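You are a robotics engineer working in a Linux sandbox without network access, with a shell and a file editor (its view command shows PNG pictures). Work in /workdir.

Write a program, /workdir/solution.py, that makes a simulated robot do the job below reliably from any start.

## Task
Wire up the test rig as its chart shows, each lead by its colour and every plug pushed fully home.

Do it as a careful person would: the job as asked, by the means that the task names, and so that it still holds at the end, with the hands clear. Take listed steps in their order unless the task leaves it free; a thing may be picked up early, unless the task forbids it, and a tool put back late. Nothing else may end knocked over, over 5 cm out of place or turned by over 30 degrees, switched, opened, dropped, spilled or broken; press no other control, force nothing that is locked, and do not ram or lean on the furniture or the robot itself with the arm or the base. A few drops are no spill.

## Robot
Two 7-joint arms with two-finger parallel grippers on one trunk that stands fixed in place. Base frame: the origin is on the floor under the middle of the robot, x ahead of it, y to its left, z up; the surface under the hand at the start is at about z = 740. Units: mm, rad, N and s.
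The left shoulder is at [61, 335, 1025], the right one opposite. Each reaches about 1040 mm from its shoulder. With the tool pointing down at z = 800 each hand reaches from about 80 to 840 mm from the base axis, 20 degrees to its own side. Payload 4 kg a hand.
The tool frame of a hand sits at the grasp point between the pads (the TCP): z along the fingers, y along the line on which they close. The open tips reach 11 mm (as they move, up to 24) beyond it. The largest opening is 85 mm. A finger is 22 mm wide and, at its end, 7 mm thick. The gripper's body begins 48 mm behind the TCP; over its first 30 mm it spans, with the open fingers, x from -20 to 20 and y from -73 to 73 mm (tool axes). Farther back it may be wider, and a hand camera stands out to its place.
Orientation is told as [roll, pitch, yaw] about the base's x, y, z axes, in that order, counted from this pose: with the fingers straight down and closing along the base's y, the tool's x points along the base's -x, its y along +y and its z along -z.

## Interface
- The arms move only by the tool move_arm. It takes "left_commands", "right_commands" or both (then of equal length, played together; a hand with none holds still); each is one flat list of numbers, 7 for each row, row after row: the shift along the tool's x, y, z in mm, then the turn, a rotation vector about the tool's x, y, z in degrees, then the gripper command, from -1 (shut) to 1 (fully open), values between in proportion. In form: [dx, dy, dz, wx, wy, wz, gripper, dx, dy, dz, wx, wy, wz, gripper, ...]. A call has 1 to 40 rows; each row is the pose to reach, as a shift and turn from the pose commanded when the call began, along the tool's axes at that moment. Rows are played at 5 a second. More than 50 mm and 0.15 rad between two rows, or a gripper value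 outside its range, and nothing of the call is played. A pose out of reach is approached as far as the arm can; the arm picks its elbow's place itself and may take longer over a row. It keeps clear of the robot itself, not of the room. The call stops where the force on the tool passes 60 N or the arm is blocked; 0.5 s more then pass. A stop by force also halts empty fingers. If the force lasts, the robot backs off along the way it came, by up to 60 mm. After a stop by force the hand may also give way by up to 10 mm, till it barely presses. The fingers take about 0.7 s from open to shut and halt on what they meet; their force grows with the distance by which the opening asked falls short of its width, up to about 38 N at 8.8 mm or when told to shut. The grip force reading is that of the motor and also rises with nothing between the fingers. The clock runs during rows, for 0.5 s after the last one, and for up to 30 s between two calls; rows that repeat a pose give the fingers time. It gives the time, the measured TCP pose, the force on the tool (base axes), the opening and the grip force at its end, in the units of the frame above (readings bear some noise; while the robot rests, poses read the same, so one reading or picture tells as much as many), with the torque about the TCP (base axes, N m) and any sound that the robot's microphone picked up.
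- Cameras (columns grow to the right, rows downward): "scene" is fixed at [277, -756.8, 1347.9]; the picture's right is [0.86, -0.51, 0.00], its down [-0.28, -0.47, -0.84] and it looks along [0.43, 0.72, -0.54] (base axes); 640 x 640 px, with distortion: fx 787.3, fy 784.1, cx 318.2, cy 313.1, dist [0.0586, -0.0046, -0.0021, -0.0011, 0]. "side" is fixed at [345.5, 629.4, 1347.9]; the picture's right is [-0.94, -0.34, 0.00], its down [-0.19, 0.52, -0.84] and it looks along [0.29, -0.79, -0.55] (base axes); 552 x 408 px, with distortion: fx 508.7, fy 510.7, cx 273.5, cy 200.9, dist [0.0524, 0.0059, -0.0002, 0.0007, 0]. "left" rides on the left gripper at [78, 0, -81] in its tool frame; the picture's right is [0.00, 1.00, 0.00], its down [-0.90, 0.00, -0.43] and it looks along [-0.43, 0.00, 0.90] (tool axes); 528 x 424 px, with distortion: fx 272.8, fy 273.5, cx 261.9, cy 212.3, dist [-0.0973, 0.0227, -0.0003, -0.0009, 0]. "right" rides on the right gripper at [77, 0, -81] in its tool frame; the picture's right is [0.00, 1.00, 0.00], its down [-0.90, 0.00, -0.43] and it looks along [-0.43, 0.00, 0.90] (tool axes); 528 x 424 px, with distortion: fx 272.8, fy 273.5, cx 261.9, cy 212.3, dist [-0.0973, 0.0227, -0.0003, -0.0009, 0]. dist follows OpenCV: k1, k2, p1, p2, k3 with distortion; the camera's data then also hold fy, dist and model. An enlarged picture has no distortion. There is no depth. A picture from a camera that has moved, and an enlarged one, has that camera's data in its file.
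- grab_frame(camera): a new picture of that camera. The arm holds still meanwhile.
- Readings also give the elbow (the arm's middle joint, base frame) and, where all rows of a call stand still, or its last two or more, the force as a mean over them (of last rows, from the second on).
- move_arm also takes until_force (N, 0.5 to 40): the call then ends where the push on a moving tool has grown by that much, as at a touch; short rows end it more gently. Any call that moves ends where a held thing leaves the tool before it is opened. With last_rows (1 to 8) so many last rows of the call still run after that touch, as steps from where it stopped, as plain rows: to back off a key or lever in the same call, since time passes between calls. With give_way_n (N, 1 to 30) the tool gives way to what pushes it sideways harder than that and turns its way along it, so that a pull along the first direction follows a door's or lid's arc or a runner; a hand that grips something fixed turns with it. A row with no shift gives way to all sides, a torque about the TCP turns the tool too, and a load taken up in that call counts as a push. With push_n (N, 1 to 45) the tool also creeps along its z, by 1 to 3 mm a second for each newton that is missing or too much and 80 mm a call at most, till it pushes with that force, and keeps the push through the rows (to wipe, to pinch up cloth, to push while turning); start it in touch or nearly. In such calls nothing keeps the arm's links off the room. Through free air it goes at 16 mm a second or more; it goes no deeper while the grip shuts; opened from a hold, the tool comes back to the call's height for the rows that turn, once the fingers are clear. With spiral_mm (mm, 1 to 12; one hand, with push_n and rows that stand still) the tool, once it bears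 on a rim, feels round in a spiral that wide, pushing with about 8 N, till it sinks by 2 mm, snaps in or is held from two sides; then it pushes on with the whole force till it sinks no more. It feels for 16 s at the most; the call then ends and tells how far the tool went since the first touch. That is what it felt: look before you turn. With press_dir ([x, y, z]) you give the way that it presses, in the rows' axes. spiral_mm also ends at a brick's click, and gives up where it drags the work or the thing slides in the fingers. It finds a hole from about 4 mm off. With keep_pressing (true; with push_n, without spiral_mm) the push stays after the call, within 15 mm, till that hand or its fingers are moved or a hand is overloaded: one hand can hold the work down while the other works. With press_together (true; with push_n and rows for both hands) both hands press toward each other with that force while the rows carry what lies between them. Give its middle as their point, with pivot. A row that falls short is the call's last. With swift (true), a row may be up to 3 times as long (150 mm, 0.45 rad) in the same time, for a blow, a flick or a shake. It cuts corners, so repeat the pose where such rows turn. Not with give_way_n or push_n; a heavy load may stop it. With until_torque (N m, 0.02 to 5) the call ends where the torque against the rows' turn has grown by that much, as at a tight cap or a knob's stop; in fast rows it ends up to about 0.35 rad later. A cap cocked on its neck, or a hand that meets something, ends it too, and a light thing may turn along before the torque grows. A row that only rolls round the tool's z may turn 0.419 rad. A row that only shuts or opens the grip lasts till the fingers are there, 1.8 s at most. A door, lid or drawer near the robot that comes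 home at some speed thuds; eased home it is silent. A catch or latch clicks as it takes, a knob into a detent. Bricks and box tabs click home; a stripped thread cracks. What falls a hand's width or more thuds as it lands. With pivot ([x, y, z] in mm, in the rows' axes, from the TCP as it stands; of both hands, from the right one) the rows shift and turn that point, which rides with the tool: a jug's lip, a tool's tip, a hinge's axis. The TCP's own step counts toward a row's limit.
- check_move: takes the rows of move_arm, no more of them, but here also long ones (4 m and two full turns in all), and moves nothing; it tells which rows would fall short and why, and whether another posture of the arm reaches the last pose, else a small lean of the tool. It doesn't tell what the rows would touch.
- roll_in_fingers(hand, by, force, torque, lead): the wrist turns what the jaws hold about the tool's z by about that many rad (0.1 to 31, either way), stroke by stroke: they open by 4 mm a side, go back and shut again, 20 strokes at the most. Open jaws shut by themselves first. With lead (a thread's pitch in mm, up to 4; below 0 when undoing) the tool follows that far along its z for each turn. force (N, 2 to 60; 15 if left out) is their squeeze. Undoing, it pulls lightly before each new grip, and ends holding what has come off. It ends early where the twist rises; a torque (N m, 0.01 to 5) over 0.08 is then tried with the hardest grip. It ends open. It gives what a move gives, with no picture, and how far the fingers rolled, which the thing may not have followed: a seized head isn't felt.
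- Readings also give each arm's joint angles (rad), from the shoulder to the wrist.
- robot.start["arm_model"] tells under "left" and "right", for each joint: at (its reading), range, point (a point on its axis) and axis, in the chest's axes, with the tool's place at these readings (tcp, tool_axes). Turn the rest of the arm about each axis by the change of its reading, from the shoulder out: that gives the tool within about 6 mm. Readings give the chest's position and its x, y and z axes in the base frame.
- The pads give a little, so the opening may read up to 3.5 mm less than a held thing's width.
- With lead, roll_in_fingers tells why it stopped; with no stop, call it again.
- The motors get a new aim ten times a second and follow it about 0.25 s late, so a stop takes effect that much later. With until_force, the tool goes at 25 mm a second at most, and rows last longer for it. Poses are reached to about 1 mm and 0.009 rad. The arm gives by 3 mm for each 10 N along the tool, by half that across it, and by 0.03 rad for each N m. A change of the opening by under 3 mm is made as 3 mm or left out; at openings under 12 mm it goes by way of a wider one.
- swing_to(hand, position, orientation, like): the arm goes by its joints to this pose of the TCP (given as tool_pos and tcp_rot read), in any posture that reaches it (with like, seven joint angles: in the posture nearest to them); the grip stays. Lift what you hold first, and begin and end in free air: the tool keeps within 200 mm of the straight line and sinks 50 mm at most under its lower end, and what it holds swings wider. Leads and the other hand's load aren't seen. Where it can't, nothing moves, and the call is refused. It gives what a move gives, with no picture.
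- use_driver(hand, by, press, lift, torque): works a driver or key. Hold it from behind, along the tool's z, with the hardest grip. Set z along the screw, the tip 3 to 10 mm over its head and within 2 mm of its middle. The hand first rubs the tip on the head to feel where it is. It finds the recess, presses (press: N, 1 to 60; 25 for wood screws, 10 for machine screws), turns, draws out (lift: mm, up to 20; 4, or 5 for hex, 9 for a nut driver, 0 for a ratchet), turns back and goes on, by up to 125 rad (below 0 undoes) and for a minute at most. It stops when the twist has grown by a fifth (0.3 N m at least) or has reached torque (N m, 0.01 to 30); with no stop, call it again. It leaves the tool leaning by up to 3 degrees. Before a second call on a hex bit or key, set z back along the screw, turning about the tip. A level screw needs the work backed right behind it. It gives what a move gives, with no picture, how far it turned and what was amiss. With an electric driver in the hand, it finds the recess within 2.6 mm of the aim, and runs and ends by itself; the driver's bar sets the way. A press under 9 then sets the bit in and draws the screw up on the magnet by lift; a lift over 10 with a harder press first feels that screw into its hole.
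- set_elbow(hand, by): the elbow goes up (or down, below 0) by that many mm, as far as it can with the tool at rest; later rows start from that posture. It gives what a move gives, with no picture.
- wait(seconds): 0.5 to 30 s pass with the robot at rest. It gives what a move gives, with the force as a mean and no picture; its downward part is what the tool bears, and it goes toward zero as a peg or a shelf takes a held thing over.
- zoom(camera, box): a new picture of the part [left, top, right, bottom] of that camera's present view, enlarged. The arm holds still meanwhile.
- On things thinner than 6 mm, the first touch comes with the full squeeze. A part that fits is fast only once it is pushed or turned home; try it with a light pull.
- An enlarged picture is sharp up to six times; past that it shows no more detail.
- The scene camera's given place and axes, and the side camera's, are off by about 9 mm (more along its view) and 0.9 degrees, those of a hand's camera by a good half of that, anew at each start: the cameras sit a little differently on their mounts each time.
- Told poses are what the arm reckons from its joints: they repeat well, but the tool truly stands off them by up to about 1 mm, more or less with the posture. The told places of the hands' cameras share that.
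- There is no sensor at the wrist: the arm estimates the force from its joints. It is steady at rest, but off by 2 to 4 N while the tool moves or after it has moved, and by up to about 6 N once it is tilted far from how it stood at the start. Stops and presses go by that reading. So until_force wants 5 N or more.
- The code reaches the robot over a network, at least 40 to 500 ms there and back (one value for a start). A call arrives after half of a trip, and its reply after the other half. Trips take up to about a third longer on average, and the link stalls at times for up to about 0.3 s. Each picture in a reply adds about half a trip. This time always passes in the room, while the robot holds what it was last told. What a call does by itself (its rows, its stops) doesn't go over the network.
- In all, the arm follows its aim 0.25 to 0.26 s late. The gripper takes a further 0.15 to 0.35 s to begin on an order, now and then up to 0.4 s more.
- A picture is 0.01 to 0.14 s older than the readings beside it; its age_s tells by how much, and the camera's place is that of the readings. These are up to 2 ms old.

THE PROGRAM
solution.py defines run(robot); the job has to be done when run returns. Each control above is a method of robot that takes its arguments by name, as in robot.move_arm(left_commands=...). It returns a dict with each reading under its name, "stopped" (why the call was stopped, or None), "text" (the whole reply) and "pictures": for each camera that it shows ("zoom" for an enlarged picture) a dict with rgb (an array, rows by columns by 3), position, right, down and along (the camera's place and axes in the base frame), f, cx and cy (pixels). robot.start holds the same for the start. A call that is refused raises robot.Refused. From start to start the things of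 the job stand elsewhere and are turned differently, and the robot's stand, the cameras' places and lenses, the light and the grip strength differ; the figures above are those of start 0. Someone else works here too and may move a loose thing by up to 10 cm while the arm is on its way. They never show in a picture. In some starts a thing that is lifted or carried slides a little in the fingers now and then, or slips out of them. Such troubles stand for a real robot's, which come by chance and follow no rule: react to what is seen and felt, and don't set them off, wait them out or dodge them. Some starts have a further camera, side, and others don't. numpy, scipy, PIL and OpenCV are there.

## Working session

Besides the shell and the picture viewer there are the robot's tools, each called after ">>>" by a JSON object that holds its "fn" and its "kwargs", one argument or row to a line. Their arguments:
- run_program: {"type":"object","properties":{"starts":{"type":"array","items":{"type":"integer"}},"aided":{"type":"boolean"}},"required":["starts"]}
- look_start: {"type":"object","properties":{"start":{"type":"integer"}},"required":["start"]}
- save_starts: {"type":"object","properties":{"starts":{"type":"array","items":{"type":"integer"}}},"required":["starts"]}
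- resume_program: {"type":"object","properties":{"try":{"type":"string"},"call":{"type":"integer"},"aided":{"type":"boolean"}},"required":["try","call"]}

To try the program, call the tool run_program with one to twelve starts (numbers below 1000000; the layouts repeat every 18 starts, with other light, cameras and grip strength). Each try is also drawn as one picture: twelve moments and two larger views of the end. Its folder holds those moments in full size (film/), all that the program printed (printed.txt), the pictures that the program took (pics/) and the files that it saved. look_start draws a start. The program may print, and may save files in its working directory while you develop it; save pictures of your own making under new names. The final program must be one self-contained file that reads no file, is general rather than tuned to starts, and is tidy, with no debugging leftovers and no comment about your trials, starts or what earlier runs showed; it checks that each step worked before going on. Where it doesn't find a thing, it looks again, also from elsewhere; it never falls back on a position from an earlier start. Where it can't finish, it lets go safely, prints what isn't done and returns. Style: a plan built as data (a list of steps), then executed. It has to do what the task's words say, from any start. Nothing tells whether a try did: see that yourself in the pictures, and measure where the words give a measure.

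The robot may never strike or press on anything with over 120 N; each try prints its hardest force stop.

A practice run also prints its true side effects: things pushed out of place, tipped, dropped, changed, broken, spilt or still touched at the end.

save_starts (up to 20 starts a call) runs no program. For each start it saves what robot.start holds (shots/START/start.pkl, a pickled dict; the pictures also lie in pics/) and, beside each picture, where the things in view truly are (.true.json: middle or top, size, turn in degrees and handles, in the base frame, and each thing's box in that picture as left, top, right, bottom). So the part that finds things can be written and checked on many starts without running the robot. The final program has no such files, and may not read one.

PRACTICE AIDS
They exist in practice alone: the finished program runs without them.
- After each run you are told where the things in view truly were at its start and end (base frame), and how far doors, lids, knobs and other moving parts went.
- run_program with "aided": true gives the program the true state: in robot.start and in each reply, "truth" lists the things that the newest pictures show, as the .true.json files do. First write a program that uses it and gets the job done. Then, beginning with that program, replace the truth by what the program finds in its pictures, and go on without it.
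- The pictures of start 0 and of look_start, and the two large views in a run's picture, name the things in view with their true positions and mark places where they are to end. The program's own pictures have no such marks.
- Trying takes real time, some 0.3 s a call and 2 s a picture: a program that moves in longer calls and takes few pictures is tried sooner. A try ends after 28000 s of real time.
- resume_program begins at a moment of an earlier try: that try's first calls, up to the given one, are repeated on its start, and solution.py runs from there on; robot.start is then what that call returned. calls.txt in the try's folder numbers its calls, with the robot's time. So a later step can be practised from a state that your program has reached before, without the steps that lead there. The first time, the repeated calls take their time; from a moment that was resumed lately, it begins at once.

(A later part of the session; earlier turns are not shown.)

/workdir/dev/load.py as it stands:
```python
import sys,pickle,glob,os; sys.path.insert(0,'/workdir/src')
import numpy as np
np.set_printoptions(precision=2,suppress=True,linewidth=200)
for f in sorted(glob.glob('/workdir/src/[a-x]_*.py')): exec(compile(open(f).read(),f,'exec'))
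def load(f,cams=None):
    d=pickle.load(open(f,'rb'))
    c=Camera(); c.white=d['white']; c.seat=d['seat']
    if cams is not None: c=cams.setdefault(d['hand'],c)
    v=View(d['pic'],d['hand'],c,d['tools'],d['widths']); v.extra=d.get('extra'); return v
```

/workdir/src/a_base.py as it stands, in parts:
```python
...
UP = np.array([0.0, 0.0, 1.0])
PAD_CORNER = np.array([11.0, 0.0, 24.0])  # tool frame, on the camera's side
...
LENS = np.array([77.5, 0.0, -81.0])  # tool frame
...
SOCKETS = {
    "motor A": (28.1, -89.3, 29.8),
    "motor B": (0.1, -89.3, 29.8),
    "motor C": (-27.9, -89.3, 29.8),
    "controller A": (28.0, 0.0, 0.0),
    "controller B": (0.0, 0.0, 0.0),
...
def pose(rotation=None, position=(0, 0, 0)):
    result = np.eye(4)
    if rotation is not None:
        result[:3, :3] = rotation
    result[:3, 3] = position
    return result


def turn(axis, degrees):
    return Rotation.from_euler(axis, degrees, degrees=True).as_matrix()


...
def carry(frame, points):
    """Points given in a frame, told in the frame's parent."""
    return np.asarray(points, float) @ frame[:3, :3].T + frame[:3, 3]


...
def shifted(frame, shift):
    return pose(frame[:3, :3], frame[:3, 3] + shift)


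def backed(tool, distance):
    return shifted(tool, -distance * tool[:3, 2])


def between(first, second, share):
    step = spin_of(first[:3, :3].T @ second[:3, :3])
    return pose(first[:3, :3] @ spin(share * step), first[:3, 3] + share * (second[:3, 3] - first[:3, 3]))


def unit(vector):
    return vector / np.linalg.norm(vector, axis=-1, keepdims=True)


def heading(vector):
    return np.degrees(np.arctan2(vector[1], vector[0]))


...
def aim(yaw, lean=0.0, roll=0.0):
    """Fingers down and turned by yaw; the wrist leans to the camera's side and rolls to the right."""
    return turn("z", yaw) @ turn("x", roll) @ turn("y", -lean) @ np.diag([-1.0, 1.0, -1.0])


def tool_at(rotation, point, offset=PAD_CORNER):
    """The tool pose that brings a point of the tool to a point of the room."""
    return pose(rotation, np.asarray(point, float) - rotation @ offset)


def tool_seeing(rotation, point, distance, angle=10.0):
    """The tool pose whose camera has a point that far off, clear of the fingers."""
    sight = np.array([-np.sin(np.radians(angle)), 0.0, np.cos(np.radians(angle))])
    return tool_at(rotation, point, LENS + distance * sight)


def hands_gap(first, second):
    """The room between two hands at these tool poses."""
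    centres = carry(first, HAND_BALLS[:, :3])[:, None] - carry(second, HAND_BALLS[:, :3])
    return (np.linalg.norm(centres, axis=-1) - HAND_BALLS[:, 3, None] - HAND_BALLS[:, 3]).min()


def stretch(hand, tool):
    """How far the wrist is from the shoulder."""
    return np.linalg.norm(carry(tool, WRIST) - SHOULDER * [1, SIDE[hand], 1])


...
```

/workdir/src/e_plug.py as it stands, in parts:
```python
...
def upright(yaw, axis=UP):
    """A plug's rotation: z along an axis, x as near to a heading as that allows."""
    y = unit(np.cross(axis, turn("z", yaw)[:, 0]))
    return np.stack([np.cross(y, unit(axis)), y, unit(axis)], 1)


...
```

```bash
cd /workdir; sed -i 's/^ROUND = .*/ROUND = Kind(False, (5.15, 5.15), 5.15, 23.5, (2.4, 2.4), 13.0, 2.5)/' src/e_plug.py; cd dev; cat > t_geo.py <<'E'
from load import *
def hold(p,yaw,lean=50,h=8,axis=UP): return pose(upright(yaw,axis),p)@tool_at(aim(0,lean),[-1,0,h])
def path(tag,*ws):
    g=[];sp=[];st=[]
    for a,b in zip(ws,ws[1:]):
        for s in np.linspace(0,1,15):
            l,r=between(a[0],b[0],s),between(a[1],b[1],s); g.append(hands_gap(l,r)); sp.append(np.linalg.norm(carry(l,PAD_CORNER)-carry(r,PAD_CORNER))); st.append((stretch('left',l),stretch('right',r)))
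    st=np.array(st); print('%-22s gap %5.1f (end %5.1f) span %3.0f stretch'%(tag,min(g),g[-1],max(sp)),st.min(0).round(),st.max(0).round())
for hx in (510,560):
  hub=np.array([hx,0,990.]); print(hx)
  rest=[pose(aim(-25,35),[500,270,1020]),pose(aim(25,35),[500,-270,1020])]
  for roll in (15,25):
    top=tool_at(aim(-45,30,-roll),hub+turn('z',-45)@[-15,0,130])
    g=hold(hub,45); path('first',rest,(top,backed(g,75)),(top,g))
    for d in ([20,0,0],[-20,0,0],[0,-20,0],[0,20,0],[0,0,15]): path('  first %s'%d,(top,backed(g,75)),(top,hold(hub+turn('z',45)@d,45)))
  off=backed(top,40); off2=shifted(off,turn('z',-45)@[-110,20,0])
  for yaw,lean in ((-45,40),(-55,40),(-55,45),(-65,45),(-55,50)):
    p2=hub+turn('z',-45)@[-45,0,-60]; ax=turn('z',-45)@[-np.sin(.24),0,np.cos(.24)]
    g2=hold(p2,yaw,lean,axis=ax); path('thick2 %d %d'%(yaw,lean),(top,g),(off,g),(off2,g),(backed(g2,75),g),(g2,g))
  show=(hold(hub+[0,55,0],-45),hold(hub+[0,-55,0],45)); g2=hold(p2,-55,45,axis=ax); path('show',(g2,g),show)
  for ty,tl,tr,hy in ((0,8,20,-10),(10,10,15,-5),(5,15,20,-5),(0,0,15,0)):
    up=tool_at(aim(ty,tl,tr),hub+[0,-20,75]); p3=hub+[2,4,-90]; g3=hold(p3,hy,45)
    path('thin2',(off2,g),(shifted(off2,[0,60,-120]),up),(backed(g3,75),up),(g3,up))
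    path('  short',(backed(g3,75),up),(shifted(g3,[0,0,15]),up))
    path('  show',(g3,up),show)
    mid=(hold(p3+[0,90,30],-35,45),shifted(up,[0,-30,-20])); path('  show via',(g3,up),mid,show)
for rx,ry in ((615,-145),(715,5)):
  rig=pose(None,[rx,ry,789]); S=lambda n:carry(rig,SOCKETS[n]); print(rx,ry)
  for r,l,yr,yl,off in (('motor A','controller A',45,-25,[-20,105,55]),('motor C','controller C',45,-25,[-20,105,55]),('controller RX','receiver CH2',0,0,[-60,120,60]),('receiver CH1','servo IN',0,0,[-60,120,60]),('receiver CH1','servo IN',0,0,[-30,140,60])):
    R=hold(S(r),yr); L=hold(S(r)+off,-45)
    path('R '+r,show,(shifted(L,[0,0,50]),shifted(R,[0,0,90])),(L,shifted(R,[0,0,18])),(L,R),(L,backed(R,45)))
    eye=(L@pose(None,LENS))[:3,3]-S(r); print('       eye az %.0f el %.0f d %.0f'%(heading(eye),np.degrees(np.arcsin(unit(eye)[2])),np.linalg.norm(eye)))
    for az in (55,40):
      W=tool_seeing(aim(az,48),S(l),330,20); L2=hold(S(l),yl)
      path('  L %d '%az+l,(L,backed(R,45)),(L,shifted(backed(R,45),[-40,-60,20])),(shifted(L2,[0,0,60]),W),(L2,W),(backed(L2,45),W)); print('       tips',carry(W,PAD_CORNER)-rig[:3,3])
E
python3 t_geo.py
```

```text
510
first                  gap  22.8 (end  22.8) span 536 stretch [373. 354.] [561. 373.]
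  first [20, 0, 0]     gap   3.9 (end   3.9) span 124 stretch [561. 357.] [561. 388.]
  first [-20, 0, 0]    gap  42.3 (end  42.3) span 125 stretch [561. 354.] [561. 357.]
  first [0, -20, 0]    gap  28.9 (end  28.9) span 127 stretch [561. 357.] [561. 376.]
  first [0, 20, 0]     gap  22.5 (end  22.5) span 122 stretch [561. 357.] [561. 367.]
  first [0, 0, 15]     gap  21.4 (end  21.4) span 108 stretch [561. 357.] [561. 379.]
first                  gap  25.8 (end  25.8) span 536 stretch [373. 354.] [565. 373.]
  first [20, 0, 0]     gap   6.7 (end   6.7) span 124 stretch [565. 357.] [565. 388.]
  first [-20, 0, 0]    gap  45.2 (end  45.2) span 125 stretch [565. 354.] [565. 357.]
  first [0, -20, 0]    gap  31.6 (end  31.6) span 127 stretch [565. 357.] [565. 376.]
  first [0, 20, 0]     gap  25.5 (end  25.5) span 122 stretch [565. 357.] [565. 367.]
  first [0, 0, 15]     gap  24.3 (end  24.3) span 108 stretch [565. 357.] [565. 379.]
thick2 -45 40          gap  25.8 (end  44.1) span 214 stretch [258. 371.] [578. 371.]
thick2 -55 40          gap  25.8 (end  43.5) span 214 stretch [279. 371.] [578. 371.]
thick2 -55 45          gap  25.8 (end  44.5) span 214 stretch [252. 371.] [578. 371.]
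thick2 -65 45          gap  25.8 (end  43.4) span 214 stretch [290. 371.] [578. 371.]
thick2 -55 50          gap  25.8 (end  45.6) span 214 stretch [227. 371.] [578. 371.]
show                   gap  40.5 (end  72.0) span 111 stretch [278. 351.] [351. 371.]
thin2                  gap  38.0 (end  38.0) span 224 stretch [351. 371.] [525. 579.]
  short                gap  31.5 (end  31.5) span 144 stretch [377. 579.] [394. 579.]
  show                 gap  36.3 (end  72.0) span 159 stretch [343. 351.] [389. 579.]
  show via             gap  38.0 (end  72.0) span 180 stretch [325. 351.] [389. 579.]
thin2                  gap  34.9 (end  34.9) span 224 stretch [355. 371.] [525. 594.]
  short                gap  28.1 (end  28.1) span 144 stretch [394. 594.] [408. 594.]
  show                 gap  32.7 (end  72.0) span 159 stretch [343. 351.] [403. 594.]
  show via             gap  34.9 (end  72.0) span 180 stretch [325. 351.] [403. 594.]
thin2                  gap  35.8 (end  35.8) span 224 stretch [355. 371.] [525. 553.]
  short                gap  28.8 (end  28.8) span 144 stretch [394. 553.] [408. 553.]
  show                 gap  33.7 (end  72.0) span 159 stretch [343. 351.] [403. 553.]
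  show via             gap  35.8 (end  72.0) span 180 stretch [325. 351.] [403. 553.]
thin2                  gap  35.6 (end  35.6) span 224 stretch [359. 371.] [525. 629.]
  short                gap  29.2 (end  29.2) span 144 stretch [413. 629.] [423. 629.]
  show                 gap  33.3 (end  72.0) span 159 stretch [343. 351.] [418. 629.]
  show via             gap  35.6 (end  72.0) span 180 stretch [325. 351.] [418. 629.]
560
first                  gap  22.8 (end  22.8) span 536 stretch [373. 372.] [596. 409.]
  first [20, 0, 0]     gap   3.9 (end   3.9) span 124 stretch [596. 391.] [596. 426.]
  first [-20, 0, 0]    gap  42.3 (end  42.3) span 125 stretch [596. 391.] [596. 393.]
  first [0, -20, 0]    gap  28.9 (end  28.9) span 127 stretch [596. 391.] [596. 415.]
  first [0, 20, 0]     gap  22.5 (end  22.5) span 122 stretch [596. 391.] [596. 404.]
  first [0, 0, 15]     gap  21.4 (end  21.4) span 108 stretch [596. 391.] [596. 417.]
first                  gap  25.8 (end  25.8) span 536 stretch [373. 372.] [603. 409.]
  first [20, 0, 0]     gap   6.7 (end   6.7) span 124 stretch [603. 391.] [603. 426.]
  first [-20, 0, 0]    gap  45.2 (end  45.2) span 125 stretch [603. 391.] [603. 393.]
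  first [0, -20, 0]    gap  31.6 (end  31.6) span 127 stretch [603. 391.] [603. 415.]
  first [0, 20, 0]     gap  25.5 (end  25.5) span 122 stretch [603. 391.] [603. 404.]
  first [0, 0, 15]     gap  24.3 (end  24.3) span 108 stretch [603. 391.] [603. 417.]
thick2 -45 40          gap  25.8 (end  44.1) span 214 stretch [296. 409.] [615. 409.]
thick2 -55 40          gap  25.8 (end  43.5) span 214 stretch [320. 409.] [615. 409.]
thick2 -55 45          gap  25.8 (end  44.5) span 214 stretch [295. 409.] [615. 409.]
thick2 -65 45          gap  25.8 (end  43.4) span 214 stretch [334. 409.] [615. 409.]
thick2 -55 50          gap  25.8 (end  45.6) span 214 stretch [272. 409.] [615. 409.]
show                   gap  40.5 (end  72.0) span 111 stretch [323. 391.] [391. 409.]
thin2                  gap  38.0 (end  38.0) span 224 stretch [383. 409.] [560. 616.]
  short                gap  31.5 (end  31.5) span 144 stretch [402. 616.] [425. 616.]
  show                 gap  36.3 (end  72.0) span 159 stretch [381. 391.] [420. 616.]
  show via             gap  38.0 (end  72.0) span 180 stretch [367. 391.] [420. 616.]
thin2                  gap  34.9 (end  34.9) span 224 stretch [387. 409.] [560. 630.]
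  short                gap  28.1 (end  28.1) span 144 stretch [418. 630.] [437. 630.]
  show                 gap  32.7 (end  72.0) span 159 stretch [380. 391.] [433. 630.]
  show via             gap  34.9 (end  72.0) span 180 stretch [366. 391.] [433. 630.]
thin2                  gap  35.8 (end  35.8) span 224 stretch [387. 409.] [560. 588.]
  short                gap  28.8 (end  28.8) span 144 stretch [418. 588.] [437. 588.]
  show                 gap  33.7 (end  72.0) span 159 stretch [380. 391.] [433. 588.]
  show via             gap  35.8 (end  72.0) span 180 stretch [366. 391.] [433. 588.]
thin2                  gap  35.6 (end  35.6) span 224 stretch [391. 409.] [560. 666.]
  short                gap  29.2 (end  29.2) span 144 stretch [436. 666.] [451. 666.]
  show                 gap  33.3 (end  72.0) span 159 stretch [380. 391.] [447. 666.]
  show via             gap  35.6 (end  72.0) span 180 stretch [366. 391.] [447. 666.]
615 -145
R motor A              gap  70.0 (end  94.2) span 133 stretch [391. 390.] [498. 428.]
       eye az 119 el 20 d 235
  L 55 controller A    gap  94.2 (end 110.3) span 206 stretch [485. 384.] [519. 398.]
       tips [ -77.22 -150.27  102.78]
  L 40 controller A    gap  81.0 (end  81.4) span 206 stretch [485. 287.] [519. 398.]
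       tips [-112.53 -117.92  102.78]
R motor C              gap  70.0 (end  94.2) span 133 stretch [391. 344.] [456. 391.]
       eye az 119 el 20 d 235
  L 55 controller C    gap  94.2 (end 110.3) span 206 stretch [445. 335.] [483. 344.]
       tips [-133.22 -150.27  102.78]
  L 40 controller C    gap  81.0 (end  81.4) span 206 stretch [445. 239.] [483. 344.]
       tips [-168.53 -117.92  102.78]
R controller RX        gap  32.0 (end  37.1) span 147 stretch [327. 349.] [391. 391.]
       eye az 125 el 18 d 269
  L 55 receiver CH2    gap  37.1 (end  63.5) span 206 stretch [327. 235.] [450. 349.]
       tips [-140.42  -28.67   86.88]
  L 40 receiver CH2    gap  37.1 (end  42.7) span 206 stretch [327. 212.] [450. 349.]
       tips [-175.73    3.68   86.88]
R receiver CH1         gap  32.0 (end  37.1) span 147 stretch [287. 373.] [391. 440.]
       eye az 125 el 18 d 269
  L 55 servo IN        gap  37.1 (end  63.5) span 206 stretch [287. 291.] [470. 415.]
       tips [-65.22  17.43 116.98]
  L 40 servo IN        gap  37.1 (end  42.7) span 206 stretch [287. 287.] [470. 415.]
       tips [-100.53   49.78  116.98]
R receiver CH1         gap  57.0 (end  61.4) span 156 stretch [315. 373.] [391. 440.]
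       eye az 117 el 18 d 270
  L 55 servo IN        gap  61.4 (end  63.5) span 206 stretch [315. 291.] [470. 415.]
       tips [-65.22  17.43 116.98]
  L 40 servo IN        gap  42.7 (end  42.7) span 206 stretch [315. 287.] [470. 415.]
       tips [-100.53   49.78  116.98]
715 5
R motor A              gap  70.0 (end  94.2) span 133 stretch [391. 391.] [521. 524.]
       eye az 119 el 20 d 235
  L 55 controller A    gap  94.2 (end 110.3) span 206 stretch [474. 447.] [511. 487.]
       tips [ -77.22 -150.27  102.78]
  L 40 controller A    gap  81.0 (end  81.4) span 206 stretch [474. 376.] [511. 487.]
       tips [-112.53 -117.92  102.78]
R motor C              gap  70.0 (end  94.2) span 133 stretch [391. 391.] [469. 470.]
       eye az 119 el 20 d 235
  L 55 controller C    gap  94.2 (end 110.3) span 206 stretch [425. 392.] [462. 431.]
       tips [-133.22 -150.27  102.78]
  L 40 controller C    gap  81.0 (end  81.4) span 206 stretch [425. 324.] [462. 431.]
       tips [-168.53 -117.92  102.78]
R controller RX        gap  32.0 (end  37.1) span 147 stretch [389. 391.] [410. 556.]
       eye az 125 el 18 d 269
  L 55 receiver CH2    gap  37.1 (end  63.5) span 206 stretch [378. 383.] [426. 526.]
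       tips [-140.42  -28.67   86.88]
  L 40 receiver CH2    gap  37.1 (end  42.7) span 206 stretch [378. 359.] [426. 526.]
       tips [-175.73    3.68   86.88]
R receiver CH1         gap  32.0 (end  37.1) span 147 stretch [379. 391.] [410. 619.]
       eye az 125 el 18 d 269
  L 55 servo IN        gap  37.1 (end  63.5) span 206 stretch [392. 454.] [478. 595.]
       tips [-65.22  17.43 116.98]
  L 40 servo IN        gap  37.1 (end  42.7) span 206 stretch [392. 449.] [478. 595.]
       tips [-100.53   49.78  116.98]
R receiver CH1         gap  57.0 (end  61.4) span 156 stretch [386. 391.] [444. 619.]
       eye az 117 el 18 d 270
  L 55 servo IN        gap  61.4 (end  63.5) span 206 stretch [413. 454.] [478. 595.]
       tips [-65.22  17.43 116.98]
  L 40 servo IN        gap  42.7 (end  42.7) span 206 stretch [413. 449.] [478. 595.]
       tips [-100.53   49.78  116.98]
```

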